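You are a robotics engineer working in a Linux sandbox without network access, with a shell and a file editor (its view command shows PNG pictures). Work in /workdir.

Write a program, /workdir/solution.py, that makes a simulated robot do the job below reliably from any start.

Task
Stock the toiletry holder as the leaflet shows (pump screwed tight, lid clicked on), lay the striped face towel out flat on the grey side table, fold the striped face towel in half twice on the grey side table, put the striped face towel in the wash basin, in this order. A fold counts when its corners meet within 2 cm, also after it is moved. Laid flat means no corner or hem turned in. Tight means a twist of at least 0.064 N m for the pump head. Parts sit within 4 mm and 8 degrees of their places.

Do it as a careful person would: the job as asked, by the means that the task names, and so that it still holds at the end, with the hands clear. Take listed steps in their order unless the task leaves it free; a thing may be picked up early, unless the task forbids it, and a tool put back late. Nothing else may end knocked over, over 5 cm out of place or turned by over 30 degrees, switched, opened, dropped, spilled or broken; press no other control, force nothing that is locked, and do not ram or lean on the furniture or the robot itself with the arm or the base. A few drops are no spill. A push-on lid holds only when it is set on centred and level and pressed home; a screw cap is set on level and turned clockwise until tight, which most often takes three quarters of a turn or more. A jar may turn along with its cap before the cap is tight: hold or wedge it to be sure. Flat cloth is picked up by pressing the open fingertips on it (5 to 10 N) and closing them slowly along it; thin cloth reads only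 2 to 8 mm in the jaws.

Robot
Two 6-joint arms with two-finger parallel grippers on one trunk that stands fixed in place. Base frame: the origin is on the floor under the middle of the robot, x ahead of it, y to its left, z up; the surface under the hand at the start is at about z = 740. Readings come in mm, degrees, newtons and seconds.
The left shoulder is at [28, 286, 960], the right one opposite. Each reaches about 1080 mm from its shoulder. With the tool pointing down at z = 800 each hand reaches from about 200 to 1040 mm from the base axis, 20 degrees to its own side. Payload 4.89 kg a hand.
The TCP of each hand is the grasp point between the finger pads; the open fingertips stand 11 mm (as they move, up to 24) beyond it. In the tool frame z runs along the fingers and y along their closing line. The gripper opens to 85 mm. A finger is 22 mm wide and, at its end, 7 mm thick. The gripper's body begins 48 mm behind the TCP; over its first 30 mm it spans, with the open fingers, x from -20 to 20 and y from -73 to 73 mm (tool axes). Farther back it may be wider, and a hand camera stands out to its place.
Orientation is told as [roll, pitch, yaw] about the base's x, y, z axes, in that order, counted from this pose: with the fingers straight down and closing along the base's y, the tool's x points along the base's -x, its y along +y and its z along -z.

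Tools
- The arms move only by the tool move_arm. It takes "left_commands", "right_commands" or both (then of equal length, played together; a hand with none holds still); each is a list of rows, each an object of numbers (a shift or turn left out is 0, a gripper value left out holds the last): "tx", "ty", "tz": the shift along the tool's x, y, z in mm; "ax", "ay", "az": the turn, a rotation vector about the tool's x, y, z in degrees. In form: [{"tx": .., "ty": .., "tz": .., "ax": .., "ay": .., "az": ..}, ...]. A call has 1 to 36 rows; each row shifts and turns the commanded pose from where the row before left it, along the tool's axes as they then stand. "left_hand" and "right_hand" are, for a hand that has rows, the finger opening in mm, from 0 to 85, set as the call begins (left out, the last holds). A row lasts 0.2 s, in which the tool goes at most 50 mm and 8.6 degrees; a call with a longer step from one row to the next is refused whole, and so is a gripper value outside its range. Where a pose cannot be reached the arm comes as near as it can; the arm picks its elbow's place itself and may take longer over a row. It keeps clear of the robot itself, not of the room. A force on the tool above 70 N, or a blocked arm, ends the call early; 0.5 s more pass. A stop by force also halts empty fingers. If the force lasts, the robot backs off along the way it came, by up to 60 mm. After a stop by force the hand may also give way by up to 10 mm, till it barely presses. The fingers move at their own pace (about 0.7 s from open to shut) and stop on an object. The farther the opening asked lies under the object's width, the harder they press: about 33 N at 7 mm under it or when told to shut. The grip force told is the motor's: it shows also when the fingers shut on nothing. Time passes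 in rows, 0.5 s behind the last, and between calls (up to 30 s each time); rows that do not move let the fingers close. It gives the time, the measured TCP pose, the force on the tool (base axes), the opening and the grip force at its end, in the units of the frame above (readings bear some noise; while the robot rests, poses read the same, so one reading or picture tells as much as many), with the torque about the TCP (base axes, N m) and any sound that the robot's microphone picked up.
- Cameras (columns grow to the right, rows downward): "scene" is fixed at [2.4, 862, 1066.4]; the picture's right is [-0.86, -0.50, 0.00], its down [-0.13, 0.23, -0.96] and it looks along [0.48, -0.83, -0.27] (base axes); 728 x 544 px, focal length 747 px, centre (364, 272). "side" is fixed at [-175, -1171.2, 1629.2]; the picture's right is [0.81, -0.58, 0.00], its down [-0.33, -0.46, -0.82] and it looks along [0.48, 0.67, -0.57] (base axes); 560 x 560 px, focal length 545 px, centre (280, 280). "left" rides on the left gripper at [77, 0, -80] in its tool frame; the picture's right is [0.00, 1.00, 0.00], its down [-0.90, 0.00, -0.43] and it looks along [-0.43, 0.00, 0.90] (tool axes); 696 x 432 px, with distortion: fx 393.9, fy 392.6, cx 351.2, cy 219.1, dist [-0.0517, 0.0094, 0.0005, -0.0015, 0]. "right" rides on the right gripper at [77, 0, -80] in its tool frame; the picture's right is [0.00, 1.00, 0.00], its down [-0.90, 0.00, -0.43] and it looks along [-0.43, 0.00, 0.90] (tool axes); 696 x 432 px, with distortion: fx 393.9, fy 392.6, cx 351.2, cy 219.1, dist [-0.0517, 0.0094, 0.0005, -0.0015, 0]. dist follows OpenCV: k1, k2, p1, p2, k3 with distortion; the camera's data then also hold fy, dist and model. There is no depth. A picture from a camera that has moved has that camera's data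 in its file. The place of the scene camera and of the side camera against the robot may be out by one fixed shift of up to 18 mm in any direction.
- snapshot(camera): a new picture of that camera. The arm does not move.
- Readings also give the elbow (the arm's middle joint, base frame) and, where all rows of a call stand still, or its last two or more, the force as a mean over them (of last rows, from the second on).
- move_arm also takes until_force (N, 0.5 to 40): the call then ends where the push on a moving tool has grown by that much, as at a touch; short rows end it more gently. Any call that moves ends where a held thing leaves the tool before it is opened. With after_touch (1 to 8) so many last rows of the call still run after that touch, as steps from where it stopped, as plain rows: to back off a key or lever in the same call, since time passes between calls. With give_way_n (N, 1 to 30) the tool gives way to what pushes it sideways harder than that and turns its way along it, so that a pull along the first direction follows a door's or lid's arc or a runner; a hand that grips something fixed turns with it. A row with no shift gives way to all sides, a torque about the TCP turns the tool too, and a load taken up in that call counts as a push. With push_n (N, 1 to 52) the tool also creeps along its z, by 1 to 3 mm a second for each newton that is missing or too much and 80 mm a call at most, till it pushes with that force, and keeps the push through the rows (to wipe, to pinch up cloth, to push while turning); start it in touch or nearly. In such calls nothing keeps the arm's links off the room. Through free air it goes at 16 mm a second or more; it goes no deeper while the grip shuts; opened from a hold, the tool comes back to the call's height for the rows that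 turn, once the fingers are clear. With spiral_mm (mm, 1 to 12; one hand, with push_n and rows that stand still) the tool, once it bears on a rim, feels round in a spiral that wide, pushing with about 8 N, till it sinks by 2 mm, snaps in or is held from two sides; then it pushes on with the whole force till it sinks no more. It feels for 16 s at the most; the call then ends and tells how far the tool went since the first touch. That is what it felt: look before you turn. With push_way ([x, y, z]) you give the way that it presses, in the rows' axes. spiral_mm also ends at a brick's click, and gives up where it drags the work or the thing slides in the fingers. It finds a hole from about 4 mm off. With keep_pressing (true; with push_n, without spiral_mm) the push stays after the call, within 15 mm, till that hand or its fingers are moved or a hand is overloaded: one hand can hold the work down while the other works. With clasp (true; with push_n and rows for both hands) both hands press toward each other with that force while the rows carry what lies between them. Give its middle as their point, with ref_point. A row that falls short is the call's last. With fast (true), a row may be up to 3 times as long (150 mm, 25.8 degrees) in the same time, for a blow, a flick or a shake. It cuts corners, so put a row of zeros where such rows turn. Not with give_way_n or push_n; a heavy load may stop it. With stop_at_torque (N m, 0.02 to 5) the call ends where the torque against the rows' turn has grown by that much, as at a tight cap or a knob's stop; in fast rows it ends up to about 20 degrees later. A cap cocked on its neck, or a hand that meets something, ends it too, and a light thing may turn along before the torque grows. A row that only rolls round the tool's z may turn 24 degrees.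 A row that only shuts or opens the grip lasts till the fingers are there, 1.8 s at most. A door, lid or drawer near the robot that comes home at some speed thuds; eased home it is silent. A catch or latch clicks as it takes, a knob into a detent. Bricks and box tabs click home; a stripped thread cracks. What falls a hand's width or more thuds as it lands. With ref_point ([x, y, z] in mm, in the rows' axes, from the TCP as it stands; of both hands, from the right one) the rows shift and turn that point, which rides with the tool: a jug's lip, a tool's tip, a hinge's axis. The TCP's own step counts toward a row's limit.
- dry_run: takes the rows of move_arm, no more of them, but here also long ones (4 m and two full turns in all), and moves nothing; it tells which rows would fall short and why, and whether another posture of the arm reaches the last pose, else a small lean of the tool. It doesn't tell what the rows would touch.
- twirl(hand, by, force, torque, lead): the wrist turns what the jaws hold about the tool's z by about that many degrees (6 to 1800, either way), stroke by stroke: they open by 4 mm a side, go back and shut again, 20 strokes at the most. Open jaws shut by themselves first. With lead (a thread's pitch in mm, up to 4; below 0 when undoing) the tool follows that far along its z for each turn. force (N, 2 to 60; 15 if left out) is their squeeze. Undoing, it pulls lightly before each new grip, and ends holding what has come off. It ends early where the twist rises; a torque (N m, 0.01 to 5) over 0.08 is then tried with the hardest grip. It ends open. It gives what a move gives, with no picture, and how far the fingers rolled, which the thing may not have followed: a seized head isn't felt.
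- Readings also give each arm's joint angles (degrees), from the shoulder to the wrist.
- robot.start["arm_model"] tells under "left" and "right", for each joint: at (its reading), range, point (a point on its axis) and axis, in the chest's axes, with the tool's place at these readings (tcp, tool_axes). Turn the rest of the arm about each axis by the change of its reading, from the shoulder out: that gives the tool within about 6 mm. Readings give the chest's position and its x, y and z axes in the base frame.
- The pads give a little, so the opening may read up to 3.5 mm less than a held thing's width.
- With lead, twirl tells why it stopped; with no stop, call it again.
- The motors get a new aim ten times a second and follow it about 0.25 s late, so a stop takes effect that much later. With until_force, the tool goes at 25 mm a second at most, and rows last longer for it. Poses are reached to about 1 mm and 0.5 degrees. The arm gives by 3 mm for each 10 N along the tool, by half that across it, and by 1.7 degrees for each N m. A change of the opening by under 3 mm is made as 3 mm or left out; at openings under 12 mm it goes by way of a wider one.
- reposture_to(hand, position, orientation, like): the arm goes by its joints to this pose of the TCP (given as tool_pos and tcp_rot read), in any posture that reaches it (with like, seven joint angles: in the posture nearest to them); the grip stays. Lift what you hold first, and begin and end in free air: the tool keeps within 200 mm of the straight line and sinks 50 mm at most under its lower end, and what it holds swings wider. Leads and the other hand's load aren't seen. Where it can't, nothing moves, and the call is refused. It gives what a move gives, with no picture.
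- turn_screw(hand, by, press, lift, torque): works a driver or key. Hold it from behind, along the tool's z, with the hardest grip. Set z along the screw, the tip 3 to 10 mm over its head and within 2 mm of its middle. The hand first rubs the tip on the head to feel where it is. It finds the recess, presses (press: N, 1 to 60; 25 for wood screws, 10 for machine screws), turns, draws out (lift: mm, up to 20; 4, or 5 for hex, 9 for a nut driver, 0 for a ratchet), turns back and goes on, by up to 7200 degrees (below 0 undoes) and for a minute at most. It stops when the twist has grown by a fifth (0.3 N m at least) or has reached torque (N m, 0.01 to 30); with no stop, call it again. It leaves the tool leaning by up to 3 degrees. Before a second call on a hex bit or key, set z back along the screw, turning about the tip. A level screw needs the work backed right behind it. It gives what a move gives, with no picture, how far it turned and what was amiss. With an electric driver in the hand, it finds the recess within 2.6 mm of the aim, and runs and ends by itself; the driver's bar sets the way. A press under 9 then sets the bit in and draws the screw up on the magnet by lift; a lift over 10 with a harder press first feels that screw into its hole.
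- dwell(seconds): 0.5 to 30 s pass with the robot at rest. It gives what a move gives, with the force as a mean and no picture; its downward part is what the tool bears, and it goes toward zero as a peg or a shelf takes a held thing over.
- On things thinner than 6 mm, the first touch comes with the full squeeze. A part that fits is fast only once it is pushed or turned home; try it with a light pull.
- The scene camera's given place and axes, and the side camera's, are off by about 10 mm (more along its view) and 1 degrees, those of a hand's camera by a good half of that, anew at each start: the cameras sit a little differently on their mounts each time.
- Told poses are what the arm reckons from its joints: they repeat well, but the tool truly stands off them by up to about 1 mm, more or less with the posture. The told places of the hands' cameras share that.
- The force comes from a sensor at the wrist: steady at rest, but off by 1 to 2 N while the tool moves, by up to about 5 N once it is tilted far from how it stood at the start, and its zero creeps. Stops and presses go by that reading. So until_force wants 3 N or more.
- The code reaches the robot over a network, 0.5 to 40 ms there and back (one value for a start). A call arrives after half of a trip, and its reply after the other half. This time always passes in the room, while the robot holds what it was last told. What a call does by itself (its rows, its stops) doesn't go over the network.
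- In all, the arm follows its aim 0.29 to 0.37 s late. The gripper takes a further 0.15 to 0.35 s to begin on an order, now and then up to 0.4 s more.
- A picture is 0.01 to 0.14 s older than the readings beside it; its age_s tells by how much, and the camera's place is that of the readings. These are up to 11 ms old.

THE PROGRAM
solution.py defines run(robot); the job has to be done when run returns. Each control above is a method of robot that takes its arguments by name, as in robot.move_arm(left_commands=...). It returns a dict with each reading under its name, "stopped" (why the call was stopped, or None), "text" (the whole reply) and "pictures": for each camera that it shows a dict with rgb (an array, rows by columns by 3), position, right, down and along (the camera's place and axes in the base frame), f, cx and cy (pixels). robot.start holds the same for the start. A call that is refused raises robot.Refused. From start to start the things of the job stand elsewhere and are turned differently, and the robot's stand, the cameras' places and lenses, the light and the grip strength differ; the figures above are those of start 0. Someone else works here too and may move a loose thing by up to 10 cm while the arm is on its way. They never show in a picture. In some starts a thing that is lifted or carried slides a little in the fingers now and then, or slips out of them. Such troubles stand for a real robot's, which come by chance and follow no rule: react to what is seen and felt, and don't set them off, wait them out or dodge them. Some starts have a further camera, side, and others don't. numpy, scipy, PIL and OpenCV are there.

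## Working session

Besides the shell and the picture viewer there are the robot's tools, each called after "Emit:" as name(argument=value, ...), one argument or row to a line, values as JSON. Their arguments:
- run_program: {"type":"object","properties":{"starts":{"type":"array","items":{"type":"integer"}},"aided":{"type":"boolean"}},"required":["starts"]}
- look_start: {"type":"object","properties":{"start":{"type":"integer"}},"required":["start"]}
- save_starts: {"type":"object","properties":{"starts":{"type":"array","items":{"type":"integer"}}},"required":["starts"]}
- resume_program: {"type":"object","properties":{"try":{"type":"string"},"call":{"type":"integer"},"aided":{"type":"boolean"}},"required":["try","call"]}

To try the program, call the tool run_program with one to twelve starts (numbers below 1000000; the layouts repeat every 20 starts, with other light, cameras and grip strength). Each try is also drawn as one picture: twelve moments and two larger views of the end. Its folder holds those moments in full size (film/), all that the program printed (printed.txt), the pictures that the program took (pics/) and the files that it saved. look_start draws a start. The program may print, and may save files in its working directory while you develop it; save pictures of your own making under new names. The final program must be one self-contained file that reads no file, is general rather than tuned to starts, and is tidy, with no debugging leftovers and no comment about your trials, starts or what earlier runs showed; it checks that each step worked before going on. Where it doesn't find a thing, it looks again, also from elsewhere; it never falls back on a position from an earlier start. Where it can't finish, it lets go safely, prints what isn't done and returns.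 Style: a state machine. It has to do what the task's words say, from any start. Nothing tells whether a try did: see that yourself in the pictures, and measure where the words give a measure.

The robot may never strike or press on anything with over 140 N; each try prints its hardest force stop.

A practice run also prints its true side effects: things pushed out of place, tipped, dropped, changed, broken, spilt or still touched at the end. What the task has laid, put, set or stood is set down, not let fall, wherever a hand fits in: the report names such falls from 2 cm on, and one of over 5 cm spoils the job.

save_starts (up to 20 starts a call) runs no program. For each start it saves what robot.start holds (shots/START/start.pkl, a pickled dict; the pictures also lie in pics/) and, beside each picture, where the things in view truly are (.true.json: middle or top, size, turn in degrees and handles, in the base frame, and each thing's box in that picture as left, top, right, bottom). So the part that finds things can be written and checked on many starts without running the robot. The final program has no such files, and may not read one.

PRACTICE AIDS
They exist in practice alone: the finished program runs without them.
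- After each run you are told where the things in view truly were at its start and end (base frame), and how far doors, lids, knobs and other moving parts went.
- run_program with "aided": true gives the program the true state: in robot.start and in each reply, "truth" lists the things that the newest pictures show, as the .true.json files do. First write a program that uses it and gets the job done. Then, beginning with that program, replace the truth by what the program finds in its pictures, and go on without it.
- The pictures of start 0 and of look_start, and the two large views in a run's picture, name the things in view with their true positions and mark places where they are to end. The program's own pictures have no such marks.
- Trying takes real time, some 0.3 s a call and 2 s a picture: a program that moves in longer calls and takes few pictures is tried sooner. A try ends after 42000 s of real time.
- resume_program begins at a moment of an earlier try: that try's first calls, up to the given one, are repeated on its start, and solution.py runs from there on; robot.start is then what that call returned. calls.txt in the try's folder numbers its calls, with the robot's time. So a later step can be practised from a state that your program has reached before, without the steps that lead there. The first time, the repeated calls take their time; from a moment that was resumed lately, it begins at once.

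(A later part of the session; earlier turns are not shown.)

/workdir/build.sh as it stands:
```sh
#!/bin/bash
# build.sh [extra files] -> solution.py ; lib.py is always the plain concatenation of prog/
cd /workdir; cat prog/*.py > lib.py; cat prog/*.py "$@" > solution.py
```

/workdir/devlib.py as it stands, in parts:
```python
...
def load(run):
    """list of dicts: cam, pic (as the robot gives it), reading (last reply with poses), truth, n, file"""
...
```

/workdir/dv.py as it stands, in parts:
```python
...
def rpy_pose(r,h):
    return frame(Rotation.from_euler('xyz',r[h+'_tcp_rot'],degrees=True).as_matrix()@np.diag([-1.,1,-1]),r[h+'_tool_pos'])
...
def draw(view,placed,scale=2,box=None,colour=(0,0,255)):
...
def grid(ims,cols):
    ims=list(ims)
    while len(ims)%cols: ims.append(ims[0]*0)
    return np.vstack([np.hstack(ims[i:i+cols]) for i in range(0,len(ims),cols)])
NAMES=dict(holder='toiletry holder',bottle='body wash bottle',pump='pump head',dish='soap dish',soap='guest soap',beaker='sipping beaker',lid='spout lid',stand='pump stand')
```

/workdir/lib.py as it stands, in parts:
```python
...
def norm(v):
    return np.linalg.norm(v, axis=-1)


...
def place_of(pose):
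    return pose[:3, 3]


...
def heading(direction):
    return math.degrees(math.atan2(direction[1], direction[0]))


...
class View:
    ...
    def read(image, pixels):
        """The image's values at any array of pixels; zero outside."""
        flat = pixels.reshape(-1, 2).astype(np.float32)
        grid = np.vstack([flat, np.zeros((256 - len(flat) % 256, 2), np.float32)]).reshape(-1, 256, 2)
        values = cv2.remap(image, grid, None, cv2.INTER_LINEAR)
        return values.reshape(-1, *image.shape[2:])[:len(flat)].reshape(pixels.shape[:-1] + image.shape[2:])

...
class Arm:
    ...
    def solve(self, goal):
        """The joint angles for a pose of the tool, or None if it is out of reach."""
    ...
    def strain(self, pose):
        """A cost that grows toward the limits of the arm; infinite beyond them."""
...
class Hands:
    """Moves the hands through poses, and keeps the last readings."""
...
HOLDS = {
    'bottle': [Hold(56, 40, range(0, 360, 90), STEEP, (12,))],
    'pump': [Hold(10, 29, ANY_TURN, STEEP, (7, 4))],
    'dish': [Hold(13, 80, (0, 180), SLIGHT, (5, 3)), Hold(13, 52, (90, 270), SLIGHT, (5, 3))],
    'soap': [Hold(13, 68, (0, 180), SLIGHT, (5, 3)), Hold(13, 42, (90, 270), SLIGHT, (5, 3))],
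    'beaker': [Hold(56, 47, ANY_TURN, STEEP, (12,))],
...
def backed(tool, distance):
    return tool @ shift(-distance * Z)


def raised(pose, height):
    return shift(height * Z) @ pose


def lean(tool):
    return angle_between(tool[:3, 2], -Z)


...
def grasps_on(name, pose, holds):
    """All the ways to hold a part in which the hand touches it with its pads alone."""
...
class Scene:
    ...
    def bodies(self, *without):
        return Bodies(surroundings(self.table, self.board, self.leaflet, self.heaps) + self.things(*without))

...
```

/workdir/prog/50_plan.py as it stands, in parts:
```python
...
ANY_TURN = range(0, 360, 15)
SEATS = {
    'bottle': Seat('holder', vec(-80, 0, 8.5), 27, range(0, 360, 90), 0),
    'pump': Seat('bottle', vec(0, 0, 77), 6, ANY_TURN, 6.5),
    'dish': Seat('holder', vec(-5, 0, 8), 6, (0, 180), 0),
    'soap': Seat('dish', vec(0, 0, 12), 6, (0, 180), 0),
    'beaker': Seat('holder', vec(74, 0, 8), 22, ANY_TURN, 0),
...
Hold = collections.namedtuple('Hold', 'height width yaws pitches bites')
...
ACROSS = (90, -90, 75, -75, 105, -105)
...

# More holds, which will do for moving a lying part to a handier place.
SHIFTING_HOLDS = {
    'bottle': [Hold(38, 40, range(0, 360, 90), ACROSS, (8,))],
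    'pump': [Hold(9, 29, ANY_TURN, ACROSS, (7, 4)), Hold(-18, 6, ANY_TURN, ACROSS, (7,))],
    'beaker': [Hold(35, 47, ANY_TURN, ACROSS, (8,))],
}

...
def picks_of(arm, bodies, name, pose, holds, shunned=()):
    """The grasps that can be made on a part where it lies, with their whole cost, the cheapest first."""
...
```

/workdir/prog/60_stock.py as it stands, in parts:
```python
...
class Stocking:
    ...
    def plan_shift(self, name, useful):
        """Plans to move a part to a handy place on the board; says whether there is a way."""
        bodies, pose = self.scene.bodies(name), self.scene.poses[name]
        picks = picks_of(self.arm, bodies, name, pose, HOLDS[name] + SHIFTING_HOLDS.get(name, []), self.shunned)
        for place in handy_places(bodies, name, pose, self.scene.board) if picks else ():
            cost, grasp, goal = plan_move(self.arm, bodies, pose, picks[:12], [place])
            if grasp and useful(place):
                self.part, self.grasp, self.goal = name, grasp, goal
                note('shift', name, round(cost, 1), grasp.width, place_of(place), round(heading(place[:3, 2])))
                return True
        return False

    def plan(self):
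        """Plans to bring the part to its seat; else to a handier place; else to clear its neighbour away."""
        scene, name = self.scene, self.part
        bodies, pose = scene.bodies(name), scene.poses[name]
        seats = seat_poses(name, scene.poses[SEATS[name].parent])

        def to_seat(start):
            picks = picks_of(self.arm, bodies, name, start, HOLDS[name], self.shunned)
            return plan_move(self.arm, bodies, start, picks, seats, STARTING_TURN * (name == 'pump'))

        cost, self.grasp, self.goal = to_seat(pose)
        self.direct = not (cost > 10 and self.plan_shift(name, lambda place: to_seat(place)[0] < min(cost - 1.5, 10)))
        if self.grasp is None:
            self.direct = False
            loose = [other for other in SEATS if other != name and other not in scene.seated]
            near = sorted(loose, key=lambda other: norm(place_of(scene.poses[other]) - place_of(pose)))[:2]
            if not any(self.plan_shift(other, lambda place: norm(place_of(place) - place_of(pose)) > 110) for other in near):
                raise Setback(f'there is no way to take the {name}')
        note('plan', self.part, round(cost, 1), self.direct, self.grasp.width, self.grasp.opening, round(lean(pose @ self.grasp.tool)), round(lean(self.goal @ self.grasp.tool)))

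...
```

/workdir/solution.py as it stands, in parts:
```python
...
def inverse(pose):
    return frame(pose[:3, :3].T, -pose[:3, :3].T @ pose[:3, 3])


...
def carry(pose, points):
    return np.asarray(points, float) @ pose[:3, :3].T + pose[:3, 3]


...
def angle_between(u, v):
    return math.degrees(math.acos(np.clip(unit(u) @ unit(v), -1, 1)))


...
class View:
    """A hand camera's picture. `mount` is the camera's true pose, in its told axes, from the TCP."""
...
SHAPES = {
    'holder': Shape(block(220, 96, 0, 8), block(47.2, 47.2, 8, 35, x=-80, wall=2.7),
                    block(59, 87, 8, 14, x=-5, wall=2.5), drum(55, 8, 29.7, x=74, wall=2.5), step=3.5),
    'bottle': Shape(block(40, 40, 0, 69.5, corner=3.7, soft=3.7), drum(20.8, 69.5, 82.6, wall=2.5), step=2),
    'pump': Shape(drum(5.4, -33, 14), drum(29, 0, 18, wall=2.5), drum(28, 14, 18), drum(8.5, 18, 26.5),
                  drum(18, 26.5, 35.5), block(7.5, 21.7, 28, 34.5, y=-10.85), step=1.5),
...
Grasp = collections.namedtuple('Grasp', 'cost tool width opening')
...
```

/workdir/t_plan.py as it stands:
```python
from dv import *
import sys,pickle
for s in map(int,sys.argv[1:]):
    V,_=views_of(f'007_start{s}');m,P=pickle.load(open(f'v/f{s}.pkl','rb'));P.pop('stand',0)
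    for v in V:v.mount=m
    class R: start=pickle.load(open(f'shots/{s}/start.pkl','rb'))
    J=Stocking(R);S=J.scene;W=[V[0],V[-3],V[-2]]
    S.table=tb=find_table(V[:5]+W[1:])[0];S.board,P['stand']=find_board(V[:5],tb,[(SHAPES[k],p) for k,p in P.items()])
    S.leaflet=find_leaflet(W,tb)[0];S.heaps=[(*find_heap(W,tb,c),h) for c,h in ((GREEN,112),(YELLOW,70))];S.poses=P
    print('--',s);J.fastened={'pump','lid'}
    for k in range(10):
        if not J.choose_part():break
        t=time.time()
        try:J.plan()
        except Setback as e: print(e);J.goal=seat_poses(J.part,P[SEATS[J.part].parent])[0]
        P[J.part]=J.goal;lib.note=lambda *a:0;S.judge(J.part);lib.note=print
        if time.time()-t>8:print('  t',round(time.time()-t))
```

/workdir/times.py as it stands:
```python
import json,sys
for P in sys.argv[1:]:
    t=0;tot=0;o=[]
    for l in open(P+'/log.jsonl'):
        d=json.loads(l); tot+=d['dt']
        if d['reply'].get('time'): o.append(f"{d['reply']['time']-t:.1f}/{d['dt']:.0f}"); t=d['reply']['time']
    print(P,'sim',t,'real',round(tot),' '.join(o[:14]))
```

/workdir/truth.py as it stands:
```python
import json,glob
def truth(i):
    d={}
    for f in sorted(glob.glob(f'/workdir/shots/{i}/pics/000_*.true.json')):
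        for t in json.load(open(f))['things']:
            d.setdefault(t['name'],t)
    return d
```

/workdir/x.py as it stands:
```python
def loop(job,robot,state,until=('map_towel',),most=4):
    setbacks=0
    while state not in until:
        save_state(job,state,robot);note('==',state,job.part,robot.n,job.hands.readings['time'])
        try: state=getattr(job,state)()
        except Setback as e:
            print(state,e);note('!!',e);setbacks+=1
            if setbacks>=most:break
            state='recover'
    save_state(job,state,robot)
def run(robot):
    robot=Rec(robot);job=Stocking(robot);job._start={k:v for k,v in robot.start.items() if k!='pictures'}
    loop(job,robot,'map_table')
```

```bash
cd /workdir; export OMP_NUM_THREADS=1 OPENBLAS_NUM_THREADS=1; python - <<'EOF'
from dv import *
import pickle
from truth import truth
class R: start=pickle.load(open(f'shots/18/start.pkl','rb'))
arm=Hands(R).arms['left'];m,P=pickle.load(open(f'v/f18.pkl','rb'))
p=P['soap'];print(place_of(p),heading(p[:3,0]))
for g in grasps_on('soap',p,HOLDS['soap']):
    t=p@g.tool
    print(g.width,round(lean(t)),t[:3,2],[None if (q:=arm.solve(x)) is None else q[2:5].round() for x in (t,backed(t,55))],arm.strain(t),arm.strain(backed(t,55)),arm.strain(raised(t,55))) if g.cost<.26 and t[0,2]<0.01 else 0
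for s in range(20):
    T=truth(s);print(s,[(k[:3],int(np.hypot(T[n]['centre'][0]-60,T[n]['centre'][1]-420))) for k,n in NAMES.items() if n in T and np.hypot(T[n]['centre'][0]-60,T[n]['centre'][1]-420)<330],end=';')
EOF
```

```text
[245.8  393.46 745.04] -4.371265433033981
68 5 [-0.08 -0.   -1.  ] [None, array([162., 121.,  93.])] inf inf inf
68 15 [-0.26  0.01 -0.97] [array([162., 142.,  97.]), array([156., 122.,  97.])] inf 0.43912305989605266 0.5434123956894439
68 5 [-0.08 -0.   -1.  ] [None, array([162., 121.,  93.])] inf inf inf
68 15 [-0.26  0.01 -0.97] [array([162., 142.,  97.]), array([156., 122.,  97.])] inf 0.4388504632653657 0.5430812833852822
0 [('soa', 307)];1 [('bot', 324), ('soa', 241), ('lid', 302)];2 [('soa', 239), ('bea', 316), ('lid', 272)];3 [('lid', 323)];4 [];5 [];6 [('lid', 291)];7 [('soa', 319)];8 [];9 [('soa', 321)];10 [('soa', 324)];11 [('soa', 206), ('lid', 275)];12 [('soa', 297), ('lid', 305)];13 [('soa', 289), ('lid', 296)];14 [];15 [('soa', 253), ('lid', 304)];16 [('soa', 251), ('bea', 308), ('lid', 283)];17 [];18 [('bot', 319), ('soa', 183), ('bea', 314), ('lid', 249)];19 [('soa', 299), ('lid', 291)];
```

```bash
cd /workdir; python - <<'EOF'
s=open('prog/50_plan.py').read()
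s=s.replace("""# More holds, which will do for moving a lying part to a handier place.""","""# More holds, which will do for moving a part to a handier place.""")
s=s.replace("""    'beaker': [Hold(35, 47, ANY_TURN, ACROSS, (8,))],
""","""    'dish': [Hold(13, 52, (90, 270), (40, -40, 50, -50), (3,))],
    'soap': [Hold(13, width, (yaw, yaw + 180), (40, -40, 50, -50), (3,)) for width, yaw in ((68, 0), (42, 90))],
    'beaker': [Hold(35, 47, ANY_TURN, ACROSS, (8,))],
    'lid': [Hold(8, 55, ANY_TURN, (30, -30, 40, -40), (-1,))],
""")
open('prog/50_plan.py','w').write(s)
s=open('prog/60_stock.py').read()
s=s.replace("SHIFTING_HOLDS.get(name, [])","SHIFTING_HOLDS[name]")
s=s.replace("""            loose = [other for other in SEATS if other != name and other not in scene.seated]
            near = sorted(loose, key=lambda other: norm(place_of(scene.poses[other]) - place_of(pose)))[:2]
            if not any(self.plan_shift(other, lambda place: norm(place_of(place) - place_of(pose)) > 110) for other in near):
""","""            in_the_way = (other for other in SEATS if other != name and other not in scene.seated and
                          picks_of(self.arm, scene.bodies(name, other), name, pose, HOLDS[name] + SHIFTING_HOLDS[name]))
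            if not any(self.plan_shift(other, lambda place: norm(place_of(place) - place_of(pose)) > 110)
                       for other in in_the_way):
""")
open('prog/60_stock.py','w').write(s)
EOF
./build.sh dev_tail.py x.py; export OMP_NUM_THREADS=1 OPENBLAS_NUM_THREADS=1; python t_plan.py 18
```

```text
-- 18
plan bottle 0.1 True 40 60 0 0
shift pump 3.2 6 [429.88 354.02 760.85] 90
plan pump 11.7 False 6 26 0 0
plan pump 6.1 True 29 49 45 45
plan dish 1.1 True 80 85 1 0
shift soap 5.3 68 [386.48 195.37 746.42] 0
plan soap inf False 68 85 25 40
plan soap 1.0 True 68 85 0 0
plan beaker 0.1 True 47 67 1 0
plan lid 2.4 True 55 75 10 10
```

Emit:
run_program(
  starts=[10,6,0,18],
  aided=true,
)

```text
start 10: the program ran to its end; ended at 346 s after 183 calls; force stops 0; side effects: none; picture: runs/013_start10/film.png
truly, at the start (base frame, mm): toiletry holder middle [621.0, 374.0, 763.0], turned -91.0 degrees; body wash bottle middle [503.0, 456.0, 787.0], turned -91.0 degrees; soap dish middle [500.0, 296.0, 755.0], turned -91.0 degrees; guest soap middle [379.0, 482.0, 757.0], turned -31.0 degrees; sipping beaker middle [398.0, 293.0, 781.0], turned -91.0 degrees; pump head middle [496.0, 382.0, 785.0], turned -91.0 degrees; spout lid middle [401.0, 377.0, 761.0], turned -91.0 degrees; striped face towel middle [572.0, 49.0, 765.0], its own corners [[649.0, 150.0, 743.0], [577.0, 1.0, 742.0], [601.0, -61.0, 743.0], [505.0, 197.0, 746.0]], 28% lying open; grey side table top [660.0, 30.0, 740.0], turned -90.0 degrees; basin top [553.0, -306.0, 744.0], turned -95.0 degrees; pump stand middle [501.0, 382.0, 771.0], turned -91.0 degrees; toiletry board middle [521.0, 376.0, 743.0], turned -91.0 degrees; green school t-shirt middle [828.0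, 394.0, 772.0], its own corners (two of the hem, then the upper outer ends) [[749.0, 390.0, 741.0], [821.0, 398.0, 741.0], [877.0, 296.0, 741.0], [773.0, 471.0, 741.0]], the middle of its top edge [912.0, 371.0, 745.0], 20% lying open; bed bath leaflet middle [855.0, 39.0, 873.0], turned -96.0 degrees; wash basin middle [553.0, -306.0, 765.0], turned -95.0 degrees; spiral notebook middle [845.0, 700.0, 783.0], turned -180.0 degrees
truly, at the end (base frame, mm): toiletry holder middle [617.0, 378.0, 763.0], turned -92.0 degrees; body wash bottle middle [620.0, 459.0, 796.0], turned -91.0 degrees; soap dish middle [471.0, 455.0, 755.0], turned 89.0 degrees; guest soap middle [380.0, 482.0, 757.0], turned -31.0 degrees; sipping beaker middle [398.0, 294.0, 781.0], turned -91.0 degrees; pump head middle [616.0, 459.0, 826.0], turned -90.0 degrees; spout lid middle [402.0, 378.0, 761.0], turned -91.0 degrees; striped face towel middle [572.0, 49.0, 765.0], its own corners [[649.0, 150.0, 743.0], [577.0, 1.0, 742.0], [601.0, -61.0, 743.0], [505.0, 197.0, 746.0]], 28% lying open; grey side table top [660.0, 30.0, 740.0], turned -90.0 degrees; basin top [553.0, -306.0, 744.0], turned -95.0 degrees; pump stand middle [502.0, 382.0, 771.0], turned -91.0 degrees; toiletry board middle [522.0, 376.0, 743.0], turned -91.0 degrees; oil pastel box middle [588.0, 410.0, 539.0], turned 2.0 degrees; green school t-shirt middle [828.0, 394.0, 772.0], its own corners (two of the hem, then the upper outer ends) [[749.0, 390.0, 741.0], [821.0, 398.0, 741.0], [877.0, 296.0, 741.0], [773.0, 471.0, 741.0]], the middle of its top edge [912.0, 371.0, 745.0], 20% lying open; supplies mat middle [582.0, 280.0, 527.0], turned 0.0 degrees; spiral notebook middle [845.0, 700.0, 783.0], turned -180.0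 degrees
let_go the bottle does not seem to sit in its seat
bring the dish met something above its seat
seat the dish does not go into its seat
take the dish is not where it was

start 6: the program ran to its end; ended at 414 s after 255 calls; force stops 0; side effects: none; picture: runs/013_start6/film.png
truly, at the start (base frame, mm): toiletry holder middle [610.0, 375.0, 763.0], turned -90.0 degrees; body wash bottle middle [490.0, 455.0, 787.0], turned -90.0 degrees; soap dish middle [490.0, 295.0, 755.0], turned -90.0 degrees; guest soap middle [395.0, 455.0, 757.0], turned -90.0 degrees; sipping beaker middle [388.0, 290.0, 781.0], turned -90.0 degrees; pump head middle [438.0, 391.0, 758.0], turned -67.0 degrees; spout lid middle [347.0, 369.0, 761.0], turned -123.0 degrees; striped face towel middle [536.0, 31.0, 765.0], its own corners [[600.0, 140.0, 743.0], [533.0, -19.0, 742.0], [579.0, -79.0, 743.0], [452.0, 164.0, 746.0]], 28% lying open; grey side table top [660.0, 30.0, 740.0], turned -90.0 degrees; basin top [508.0, -313.0, 744.0], turned -90.0 degrees; pump stand middle [490.0, 381.0, 771.0], turned -90.0 degrees; toiletry board middle [510.0, 375.0, 743.0], turned -90.0 degrees; wash basin middle [508.0, -313.0, 765.0], turned -90.0 degrees; bed bath leaflet middle [862.0, 46.0, 873.0], turned -82.0 degrees; green school t-shirt middle [828.0, 394.0, 772.0], its own corners (two of the hem, then the upper outer ends) [[749.0, 390.0, 741.0], [821.0, 398.0, 741.0], [877.0, 296.0, 741.0], [773.0, 471.0, 741.0]], the middle of its top edge [912.0, 371.0, 745.0], 20% lying open
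truly, at the end (base frame, mm): toiletry holder middle [611.0, 375.0, 763.0], turned -90.0 degrees; body wash bottle middle [611.0, 455.0, 796.0], turned -92.0 degrees; soap dish middle [611.0, 381.0, 764.0], turned -90.0 degrees; guest soap middle [610.0, 381.0, 778.0], turned -90.0 degrees; sipping beaker middle [611.0, 301.0, 790.0], turned -94.0 degrees; pump head middle [610.0, 452.0, 826.0], turned -18.0 degrees; spout lid middle [611.0, 301.0, 832.0], turned -148.0 degrees; striped face towel middle [536.0, 31.0, 765.0], its own corners [[600.0, 140.0, 743.0], [533.0, -19.0, 742.0], [579.0, -79.0, 743.0], [452.0, 164.0, 746.0]], 28% lying open; grey side table top [660.0, 30.0, 740.0], turned -90.0 degrees; basin top [508.0, -313.0, 744.0], turned -90.0 degrees; pump stand middle [490.0, 381.0, 771.0], turned -90.0 degrees; toiletry board middle [510.0, 375.0, 743.0], turned -90.0 degrees; wash basin middle [508.0, -313.0, 765.0], turned -90.0 degrees
bring the holder is not where it was
let_go the lid does not seem to sit in its seat
survey not found: beaker
survey not found: beaker, lid

start 0: the program ran to its end; ended at 187 s after 114 calls; force stops 0; side effects: wc pump is still touched; picture: runs/013_start0/film.png
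truly, at the start (base frame, mm): toiletry holder middle [591.0, 197.0, 763.0], turned 98.0 degrees; body wash bottle middle [424.0, 360.0, 786.0], turned 135.0 degrees; soap dish middle [434.0, 147.0, 755.0], turned -93.0 degrees; guest soap middle [347.0, 311.0, 757.0], turned -93.0 degrees; sipping beaker middle [315.0, 124.0, 781.0], turned 3.0 degrees; pump head middle [396.0, 232.0, 764.0], turned 104.0 degrees; spout lid middle [338.0, 231.0, 761.0], turned -93.0 degrees; striped face towel middle [502.0, -110.0, 763.0], its own corners [[585.0, -27.0, 743.0], [505.0, -152.0, 742.0], [535.0, -220.0, 743.0], [437.0, 30.0, 746.0]], 28% lying open; grey side table top [610.0, -120.0, 740.0], turned -90.0 degrees; basin top [445.0, -445.0, 744.0], turned -93.0 degrees; bed bath leaflet middle [828.0, -127.0, 873.0], turned -94.0 degrees; pump stand middle [438.0, 232.0, 771.0], turned -93.0 degrees; toiletry board middle [458.0, 225.0, 743.0], turned -93.0 degrees; wash basin middle [445.0, -445.0, 765.0], turned -93.0 degrees; green school t-shirt middle [778.0, 244.0, 772.0], its own corners (two of the hem, then the upper outer ends) [[699.0, 240.0, 741.0], [771.0, 248.0, 741.0], [827.0, 146.0, 741.0], [723.0, 321.0, 741.0]], the middle of its top edge [862.0, 221.0, 745.0], 20% lying open
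truly, at the end (base frame, mm): toiletry holder middle [593.0, 196.0, 764.0], turned 98.0 degrees; body wash bottle middle [608.0, 115.0, 794.0], turned 98.0 degrees; soap dish middle [434.0, 147.0, 755.0], turned -93.0 degrees; guest soap middle [347.0, 311.0, 757.0], turned -93.0 degrees; sipping beaker middle [315.0, 124.0, 781.0], turned 3.0 degrees; pump head middle [459.0, 304.0, 804.0], turned -53.0 degrees; spout lid middle [338.0, 231.0, 761.0], turned -93.0 degrees; striped face towel middle [502.0, -110.0, 763.0], its own corners [[585.0, -27.0, 743.0], [505.0, -152.0, 742.0], [535.0, -220.0, 743.0], [437.0, 30.0, 746.0]], 28% lying open; grey side table top [610.0, -120.0, 740.0], turned -90.0 degrees; basin top [445.0, -445.0, 744.0], turned -93.0 degrees; pump stand middle [438.0, 232.0, 771.0], turned -93.0 degrees; toiletry board middle [458.0, 225.0, 743.0], turned -93.0 degrees; oil pastel box middle [538.0, 260.0, 539.0], turned 2.0 degrees; chalk pack middle [526.0, 182.0, 540.0], turned -2.0 degrees; green school t-shirt middle [778.0, 244.0, 772.0], its own corners (two of the hem, then the upper outer ends) [[699.0, 240.0, 741.0], [771.0, 248.0, 741.0], [827.0, 146.0, 741.0], [723.0, 321.0, 741.0]], the middle of its top edge [862.0, 221.0, 745.0], 20% lying open; wash basin middle [445.0, -445.0, 765.0], turned -93.0 degrees
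truly, parts that move: art kit box right side turns from 90 (shut) to 0 (open) degrees: 0 at the start, 0 to 0 on the way, 0 at the end; art kit box right front ear turns from 90 (shut) to 0 (open) degrees: -0 at the start, -0 to -0 on the way, -0 at the end
let_go the bottle does not seem to sit in its seat
bring the holder is not where it was
bring the holder is not where it was
put_aside the pump is not in the fingers as it should be

start 18: the program ran to its end; ended at 247 s after 145 calls; force stops 0; side effects: wc dish is still touched; picture: runs/013_start18/film.png
truly, at the start (base frame, mm): toiletry holder middle [522.0, 301.0, 763.0], turned 93.0 degrees; body wash bottle middle [375.0, 364.0, 787.0], turned 100.0 degrees; soap dish middle [390.0, 195.0, 755.0], turned -90.0 degrees; guest soap middle [242.0, 393.0, 755.0], turned 176.0 degrees; sipping beaker middle [257.0, 175.0, 781.0], turned -40.0 degrees; pump head middle [437.0, 276.0, 758.0], turned -35.0 degrees; spout lid middle [262.0, 273.0, 761.0], turned 89.0 degrees; striped face towel middle [471.0, -70.0, 765.0], its own corners [[541.0, 36.0, 743.0], [467.0, -121.0, 742.0], [503.0, -185.0, 743.0], [387.0, 59.0, 746.0]], 28% lying open; grey side table top [560.0, -70.0, 740.0], turned -90.0 degrees; basin top [426.0, -418.0, 744.0], turned -98.0 degrees; green school t-shirt middle [728.0, 294.0, 772.0], its own corners (two of the hem, then the upper outer ends) [[649.0, 290.0, 741.0], [721.0, 298.0, 741.0], [777.0, 196.0, 741.0], [673.0, 371.0, 741.0]], the middle of its top edge [812.0, 271.0, 745.0], 20% lying open; toiletry board middle [410.0, 275.0, 743.0], turned -90.0 degrees; pump stand middle [390.0, 281.0, 771.0], turned -90.0 degrees; bed bath leaflet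 middle [749.0, -47.0, 873.0], turned -86.0 degrees; wash basin middle [426.0, -418.0, 765.0], turned -98.0 degrees; spiral notebook middle [745.0, 600.0, 783.0], turned -180.0 degrees
truly, at the end (base frame, mm): toiletry holder middle [524.0, 307.0, 763.0], turned 91.0 degrees; body wash bottle middle [526.0, 227.0, 796.0], turned 89.0 degrees; soap dish middle [522.0, 305.0, 790.0], turned -87.0 degrees; guest soap middle [241.0, 393.0, 755.0], turned 176.0 degrees; sipping beaker middle [257.0, 175.0, 781.0], turned -40.0 degrees; pump head middle [526.0, 231.0, 826.0], turned 177.0 degrees; spout lid middle [262.0, 273.0, 761.0], turned 89.0 degrees; striped face towel middle [471.0, -70.0, 765.0], its own corners [[541.0, 36.0, 743.0], [467.0, -121.0, 742.0], [503.0, -185.0, 743.0], [387.0, 59.0, 746.0]], 28% lying open; grey side table top [560.0, -70.0, 740.0], turned -90.0 degrees; basin top [426.0, -418.0, 744.0], turned -98.0 degrees; toiletry board middle [410.0, 275.0, 743.0], turned -90.0 degrees; pump stand middle [390.0, 281.0, 771.0], turned -90.0 degrees; green school t-shirt middle [728.0, 294.0, 772.0], its own corners (two of the hem, then the upper outer ends) [[649.0, 290.0, 741.0], [721.0, 298.0, 741.0], [777.0, 196.0, 741.0], [673.0, 371.0, 741.0]], the middle of its top edge [812.0, 271.0, 745.0], 20% lying open; art kit box front wall middle [732.0, 275.0, 526.0], turned to -0.0 degrees (shut 90.0, open 0.0); wash basin middle [426.0, -418.0, 765.0], turned -98.0 degrees; spiral notebook middle [745.0, 600.0, 783.0], turned -180.0 degrees
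truly, parts that move: art kit box front wall turns from 90 (shut) to 0 (open) degrees: -0 at the start, -0 to -0 on the way, -0 at the end
let_go the bottle does not seem to sit in its seat
put_aside the hand was stopped: stopped in row 5 (left hand): the held thing left the tool; the commanded pose is now the measured one
let_go the pump does not seem to sit in its seat
bring the holder is not where it was
```

```bash
cd /workdir; cat runs/013_start10/notes.txt | cut -c1-260
```

```text
== map_table None 0 0.0
  find holder 0.65
  find beaker 0.7
  find soap 0.87
  find lid 0.68
  find dish 0.75
  find bottle 0.79
  find pump 0.48
mapped 282 []
== take bottle 12 14.1
plan bottle 0.0 True 40 60 0 0
  track bottle 0.65 0.86 [ 0.2  0.  -0. ]
  grip 38.4 41.8 [-0.2 -0.3 -0.1] [ 0.27  0.13 -0.15]
== bring bottle 18 33.2
  hold 0.34 0.53 [-0.2  2.4  0.5] [-1.2  0.3  4.3] 38.4
  track holder 0.45 0.8 [ 0.4  0.4 -0. ]
  hold 0.52 0.52 [-0.   0.   0.1] [ 0.  0. -0.] 38.4
  track holder 0.49 0.84 [ 0.2 -0.8 -0. ]
== seat bottle 24 38.6
  seat True 20.7 [-0.6 -0.6 -2. ]
  spiral -3.2 [-1.22 -5.59 -3.18] [-1.2 -8.1  4.7] time: 60.2
left_tool_pos: [618.2, 458.9, 822.0]
left_tcp_rot: [-0.2, -2.1, -91.1]
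left_ft_force: [-1.2, -8.1, 4.7]
left_mean force: [-0.26, -0.67, 5.25]
left_moment: [-0.13, -0.09, -0.13]
left_grip_wi
== let_go bottle 26 60.2
  track bottle 0.33 0.8 [0.5 3.9 0.8]
  misfit bottle [ 7.3 -2.4  2.8]
!! the bottle does not seem to sit in its seat
== recover bottle 29 64.1
== survey bottle 31 66.8
  track holder 0.59 0.96 [-5.8  3.7 -0.1]
  track bottle 0.67 0.79 [-0.5 -1.   3.1]
  track pump 0.49 0.99 [0.1 0.2 0.1]
  track dish 0.74 0.8 [-0.  -0.1 -0.1]
  track soap 0.91 0.9 [-0.1 -0.  -0.3]
  track beaker 0.7 0.85 [ 0.1 -0.1 -0.2]
  track lid 0.69 0.98 [-0.  -0.1 -0.2]
  misfit bottle [0.6 0.7 0.6]
== take pump 40 75.9
plan pump 0.8 True 29 49 3 0
  track pump 0.36 0.99 [-0.3  0.4 -0. ]
  grip 28.8 42.9 [-0.6 -0.4 -0.4] [ 0.2   0.43 -0.05]
== bring pump 46 92.5
  hold 0.26 0.35 [ 0.2 -1.9  0.7] [-3.   0.7  2.3] 28.8
  track holder 0.51 0.95 [ 0.6  0.3 -0. ]
  track bottle 0.65 0.8 [-0.1  0.3 -0. ]
  hold 0.3 0.3 [ 0. -0.  0.] [-0.  0.  0.] 28.8
  track holder 0.45 0.93 [-0.2  0.1  0. ]
  track bottle 0.71 0.88 [0.2 0.  0. ]
== seat pump 52 100.0
  seat True 3.5 [-0.4  0.   0.7]
  spiral -3.0 [-2.31  0.4  -3.03] [-0.8 -0.2  0.6] time: 108.4
left_tool_pos: [616.5, 460.6, 858.1]
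left_tcp_rot: [0.1, 1.4, -0.1]
left_ft_force: [-0.8, -0.2, 0.6]
left_mean force: [-0.71, -0.89, 6.59]
left_moment: [0.04, -0.11, 0.0]
left_grip_width: 
  started [-3.1 -3.5  4.5] [-0.15 -0.01  0.01] None
== let_go pump 55 110.3
  track pump 0.37 0.95 [-0.4 -0.6  0.1]
  misfit pump [ 0.9 -3.1  1.6]
== screw pump 58 113.8
  track holder 0.59 0.99 [-1.   1.7 -0. ]
  stroke 180 [-1.19 -0.32  0.91] [-3.8  1.5  5.8] [0.16 0.03 0.02]
  stroke 360 [ 0.4  -0.58  2.8 ] [-4.4  3.7  4.5] [0.2  0.09 0.02]
  stroke 539 [-0.23 -0.08  4.5 ] [-4.1  4.4  4.3] [0.2  0.09 0.  ]
    step -7.8 0.06999999999999999
    step -10.3 0.09
    step -12.6 0.11
    step -15.2 0.12
    step -17.7 0.13
    step -20.4 0.14
    step -22.5 0.29000000000000004
  tight 693 [ 0.21 -0.14  0.28]
== take dish 85 179.4
shift dish 0.3 52 [502.54 456.36 746.21] 0
plan dish inf False 52 72 1 0
  track dish 0.58 0.68 [ 0.5  0.1 -0. ]
  grip 51.9 43.3 [-0.6 -0.6 -0.5] [0.23 0.04 0.59]
== put_aside dish 91 190.0
  hold 0.46 0.46 [-0.  -0.   0.1] [-0.1  0.3  0.1] 51.9
== survey dish 97 201.0
  track holder 0.61 0.96 [ 2.  -1.1  0. ]
  track bottle 0.71 0.87 [-0.6 -0.3  0.3]
  track pump 0.4 0.96 [ 0.2  0.5 -1.5]
  track dish 0.75 0.85 [ 0.4 -0.3 -0.2]
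  track soap 0.89 0.91 [ 0.9  0.3 -0.2]
  track beaker 0.72 0.84 [ 0.5  0.1 -0.2]
  track lid 0.71 0.99 [ 0.6  0.1 -0.2]
  misfit bottle [0.6 1.  2.3]
  misfit pump [ 0.5 -8.   0.6]
== take dish 106 211.3
plan dish 3.5 True 80 85 0 0
  track dish 0.63 0.53 [ 0.2  0.4 -0. ]
  grip 79.9 43.0 [-1.1 -0.6  0.5] [ 0.   -0.01  0.44]
== bring dish 112 221.3
  hold 0.43 0.6 [  0.1 -12.7   0.1] [-2.1 -0.1 -2.3] 79.9
  track holder 0.37 0.91 [0.  0.7 0. ]
!! the dish met something above its seat
== recover dish 116 228.7
== survey dish 122 240.8
  track holder 0.58 0.97 [-0.3 -0.6  0.3]
  track bottle 0.7 0.87 [ 0.1  0.2 -0.2]
  track pump 0.37 0.96 [ 0.1  0.2 -0.3]
  track dish 0.7 0.86 [-2.3 -0.4 -2.2]
  track soap 0.89 0.92 [-0.1 -0.1  0.3]
  track beaker 0.7 0.85 [-0.1  0.1  0.1]
  track lid 0.68 0.99 [-0.1  0.   0.2]
  misfit bottle [0.7 0.8 2.6]
  misfit pump [ 0.8 -8.3  0.9]
== take dish 131 250.4
shift dish 0.4 52 [502.54 456.36 746.21] 0
plan dish inf False 52 72 0 0
  track dish 0.53 0.5 [ 0.3  0.6 -0. ]
  grip 51.9 43.3 [-0.6 -0.4 -0.5] [-0.42  0.18  0.26]
== put_aside dish 137 263.8
  hold 0.45 0.45 [0. 0. 0.] [-0.1  0.3  0.1] 51.9
== survey dish 143 274.5
  track holder 0.58 0.96 [ 0.  -0.1  0.3]
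  track bottle 0.67 0.86 [-0.5 -0.1 -0.1]
  track pump 0.39 0.96 [-0.2 -0.   0.2]
  track dish 0.74 0.76 [-0.1 -0.7  0.2]
  track soap 0.9 0.91 [ 0.2 -0.1  0.2]
  track beaker 0.71 0.84 [0.2 0.  0.4]
  track lid 0.69 0.98 [ 0.2 -0.   0.3]
  misfit bottle [0.8 0.7 2.2]
  misfit pump [ 0.7 -8.2  1.1]
== take dish 152 284.0
plan dish 1.1 True 80 85 0 0
  track dish 0.45 0.44 [-0.3  0.2 -0. ]
  grip 79.9 42.9 [-0.2 -0.7 -0.6] [-0.08 -0.11 -0.64]
== bring dish 158 293.9
  hold 0.44 0.58 [ -0.1 -12.4   0.1] [-3.   0.  -0.9] 79.9
  track holder 0.42 0.96 [ 0.4  0.5 -0. ]
  hold 0.58 0.58 [ 0.   0.1 -0. ] [ 0.  -0.   0.1] 79.9
  track holder 0.43 0.93 [ 0.2 -0.1  0. ]
== seat dish 164 300.8
  seat True 12.9 [-1.4 -0.5  0. ]
  spiral 12.9 [-4.55 -3.3  12.87] [ 0.1 -3.1  5.3] time: 319.3
left_tool_pos: [615.0, 389.6, 789.9]
left_tcp_rot: [0.5, 11.2, 88.6]
left_ft_force: [0.1, -3.1, 5.3]
left_mean force: [-1.45, -0.54, 6.03]
left_moment: [0.72, -0.14, -0.12]
left_grip_width
!! the dish does not go into its seat
== recover dish 166 319.3
== survey dish 172 329.9
  track holder 0.56 0.96 [-0.5 -0.4 -0.2]
  track bottle 0.6 0.85 [ 1.1 -0.4  0.2]
  track pump 0.36 0.94 [ 0.2 -0.2  0.1]
  track dish 0.71 0.76 [-0.4 -3.5 -0.5]
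  track soap 0.87 0.91 [ 0.  0. -0.]
  track beaker 0.67 0.85 [ 0.1  0.  -0.1]
  track lid 0.67 0.98 [ 0.   0.1 -0. ]
  misfit bottle [0.7 0.9 1.5]
  misfit pump [ 0.6 -8.   0.5]
== take dish 181 340.5
plan dish 1.7 True 80 85 0 0
  track dish 0.17 0.29 [-1.5 -0.1 -0. ]
!! the dish is not where it was
```

```bash
cd /workdir; cat >> dv.py <<'EOF'
import pickle,glob
def state(run,n):
    f=sorted(glob.glob(f'/workdir/runs/{run}/state_*.pkl'));f=[x for x in f if int(x.split('state_')[1][:3])<=n][-1]
    d=pickle.load(open(f,'rb'))
    g=d['job'].get('grasp')
    if g: d['job']['grasp']=Grasp(*g[1])
    return d
def view_at(run,n,cam='left'):
    """first snapshot at or after call n"""
    D=[d for d in devlib.load(run) if d['cam']==cam and d['n']>=n][0];s=state(run,D['n'])
    v=View(D['pic'],rpy_pose(D['reading'],cam),D['reading'][cam+'_grip_width'],s['mounts'][cam]);v.truth=D['truth'];v.n=D['n']
    return v,s
EOF
export OMP_NUM_THREADS=1 OPENBLAS_NUM_THREADS=1; python - <<'EOF'
from dv import *
ims=[]
for n in (18,46,112,158):
    v,s=view_at('013_start10',n);j=s['job'];p=v.tool@inverse(j['grasp'].tool);name=j['part']
    t=v.truth[NAMES[name]];print(name,carry(p,SHAPES[name].middle),t['centre'],t['tilt'],t['foot_top_z'],angle_between(p[:3,2],Z))
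    im=draw(v,[(SHAPES[name],p)]+[(SHAPES[k],q) for k,q in s['scene']['poses'].items()],2)
    ims.append(im[264:,346:1046])
cv2.imwrite('v/a.png',grid(ims,2))
EOF
grep -h "hold\|seat \|press\|track beaker\|lid" runs/013_start6/notes.txt | cut -c1-150; python times.py 2>/dev/null | tail -3; ls -la --time-style=full-iso runs/013_start6/state_000* runs/013_start6/notes.txt runs/013_start6/solution.py
```

```text
bottle [623.12 453.43 842.43] [623.0, 454.0, 843.0] 0 [801.0, 884.0] 0.09807154809137768
pump [614.53 458.41 891.38] [614.0, 459.0, 891.0] 0 [857.0, 926.0] 0.3481026110670414
dish [617.36 382.9  788.23] [617.0, 382.0, 788.0] 0 [779.0, 798.0] 0.11902435923298602
dish [618.14 383.25 789.96] [618.0, 383.0, 790.0] 0 [781.0, 799.0] 0.19824476736910382
  find holder 0.57
  find lid 0.69
  hold 0.45 0.45 [ 0.   0.1 -0.1] [-0.1 -0.2 -0.1] 39.2
  track holder 0.59 0.95 [-1.1 -0.3  0. ]
  hold 0.46 0.46 [ 0.   0.  -0.1] [-0.  0. -0.] 39.2
  track holder 0.56 0.95 [ 0.  -0.4  0. ]
== seat bottle 24 34.5
  seat True -0.1 [-0.1  0.4  0.9]
  hold 0.25 0.33 [-0.3  2.5  0.2] [ 0.9  0.7 -1. ] 28.5
  track holder 0.55 0.97 [1.1 0.6 0.4]
  track beaker 0.64 0.83 [ 0.2 -0.2 -0. ]
  track lid 0.63 0.99 [ 0.  -0.1  0.2]
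  hold 0.33 0.47 [ 0.  -1.9 -0.2] [-3.4 -0.3  4.1] 28.5
  track holder 0.0 0.0 False
!! the holder is not where it was
  track holder 0.55 0.96 [-0.  -0.1 -0.4]
  track beaker 0.7 0.83 [-0.1 -0.  -0. ]
  track lid 0.66 0.99 [-0.  -0.1 -0.2]
  hold 0.18 0.28 [-0.3  2.6  0.4] [ 0.9 -0.  -1.1] 28.5
  track holder 0.67 0.89 [0.7 0.1 0. ]
  hold 0.29 0.29 [-0.  -0.   0.1] [-0.  -0.1  0. ] 28.5
  track holder 0.56 0.88 [-0.3  0.2  0. ]
== seat pump 84 138.1
  seat True -1.7 [-2.9 -0.2  0.1]
  track holder 0.59 1.0 [-2.  -0.4  0. ]
  hold 0.24 0.58 [-0.  -1.5 -0.2] [ 1.4  0.8 -2.4] 80.0
  track holder 0.48 0.91 [0.9 0.2 0. ]
  hold 0.59 0.59 [0. 0. 0.] [ 0.  0. -0.] 80.0
  track holder 0.49 0.77 [ 0. -0.  0.]
== seat dish 131 231.8
  seat True 2.3 [0.  0.4 1. ]
  hold 0.59 0.78 [0.  4.2 0.1] [ 2.1 -0.1 -2.6] 68.0
  track holder 0.51 0.9 [-0.  -0.2  0. ]
  hold 0.69 0.69 [-0. -0. -0.] [ 0.  -0.1 -0. ] 68.0
  track holder 0.52 0.93 [-0. -0.  0.]
== seat soap 147 253.9
  seat True 0.5 [-0.5  0.4  0.8]
  track beaker 0.46 0.78 [0.8 0.4 0. ]
  hold 0.28 0.57 [-0.  -0.1  0. ] [ 1.2 -0.3 -2. ] 46.8
  track holder 0.5 0.93 [1.2 1.1 0. ]
  hold 0.56 0.56 [0. 0. 0.] [ 0. -0.  0.] 46.8
  track holder 0.45 0.95 [-0.1 -0.2  0. ]
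== seat beaker 163 280.2
  seat True 2.1 [-0.4  0.   0.8]
  track beaker 0.55 0.72 [-0.2 -0.2 -0. ]
== take lid 167 287.1
plan lid 2.3 True 55 75 11 20
  track lid 0.46 1.0 [0.2 0.1 0. ]
== bring lid 173 301.0
  hold 0.31 0.44 [ 0.2 -0.3 -0.9] [ 0.2 -0.3 -1.8] 52.8
  track holder 0.37 0.86 [-0.3 -0.9 -0. ]
  track beaker 0.4 0.89 [ 0.7 -0.8 -0. ]
  hold 0.45 0.57 [-0.2  0.6  0.9] [ 0.6  0.5 -0.9] 54.5
  track holder 0.35 0.95 [ 0.2  0.1 -0. ]
  track beaker 0.6 0.94 [ 0.2 -0.1  0. ]
== seat lid 179 307.9
  seat True -2.4 [-0.8  0.6  1. ]
  press 12 -5.1 [-1.4  0.2  7.2]  False
  press 25 -15.7 [-1.3 -2.  11.6]  False
  press 38 -34.0 [-0.9 -0.3 10.1]  False
  press 50 -47.4 [-3.6 -1.9 36.6]  False
== let_go lid 185 318.2
  track lid 0.19 0.0 [-0.8 -0.4 -0.1]
!! the lid does not seem to sit in its seat
== recover lid 188 322.3
== survey lid 190 325.0
  track holder 0.4 0.92 [ 0.6  0.5 -0.6]
  track beaker 0.17 0.13 [ 5.5 -0.3  8.7]
  track lid 0.35 0.57 [ 0.4 -0.7 -3. ]
  track beaker 0.19 0.15 False
  track beaker 0.23 0.29 False
  track beaker 0.16 0.12 False
  track beaker 0.26 0.3 False
== recover lid 223 367.5
== survey lid 223 367.5
  track holder 0.4 0.82 [-0.1  0.   0.6]
  track lid 0.22 0.55 [ 1.1  1.7 -1.6]
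  find lid 0.16
  track beaker 0.16 0.23 False
  find lid 0.13
  track beaker 0.25 0.39 False
  find lid 0.26
  track beaker 0.14 0.18 False
  find lid 0.16
  track beaker 0.24 0.48 False
!! not found: beaker, lid
-rw-r--r-- 1 agent agent  7355 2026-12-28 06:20:04.438961643 +0000 runs/013_start6/notes.txt
-rw-r--r-- 1 agent agent 72705 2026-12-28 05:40:39.225991126 +0000 runs/013_start6/solution.py
-rw-r--r-- 1 agent agent  6228 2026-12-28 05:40:40.624576896 +0000 runs/013_start6/state_000_map_table.pkl
```

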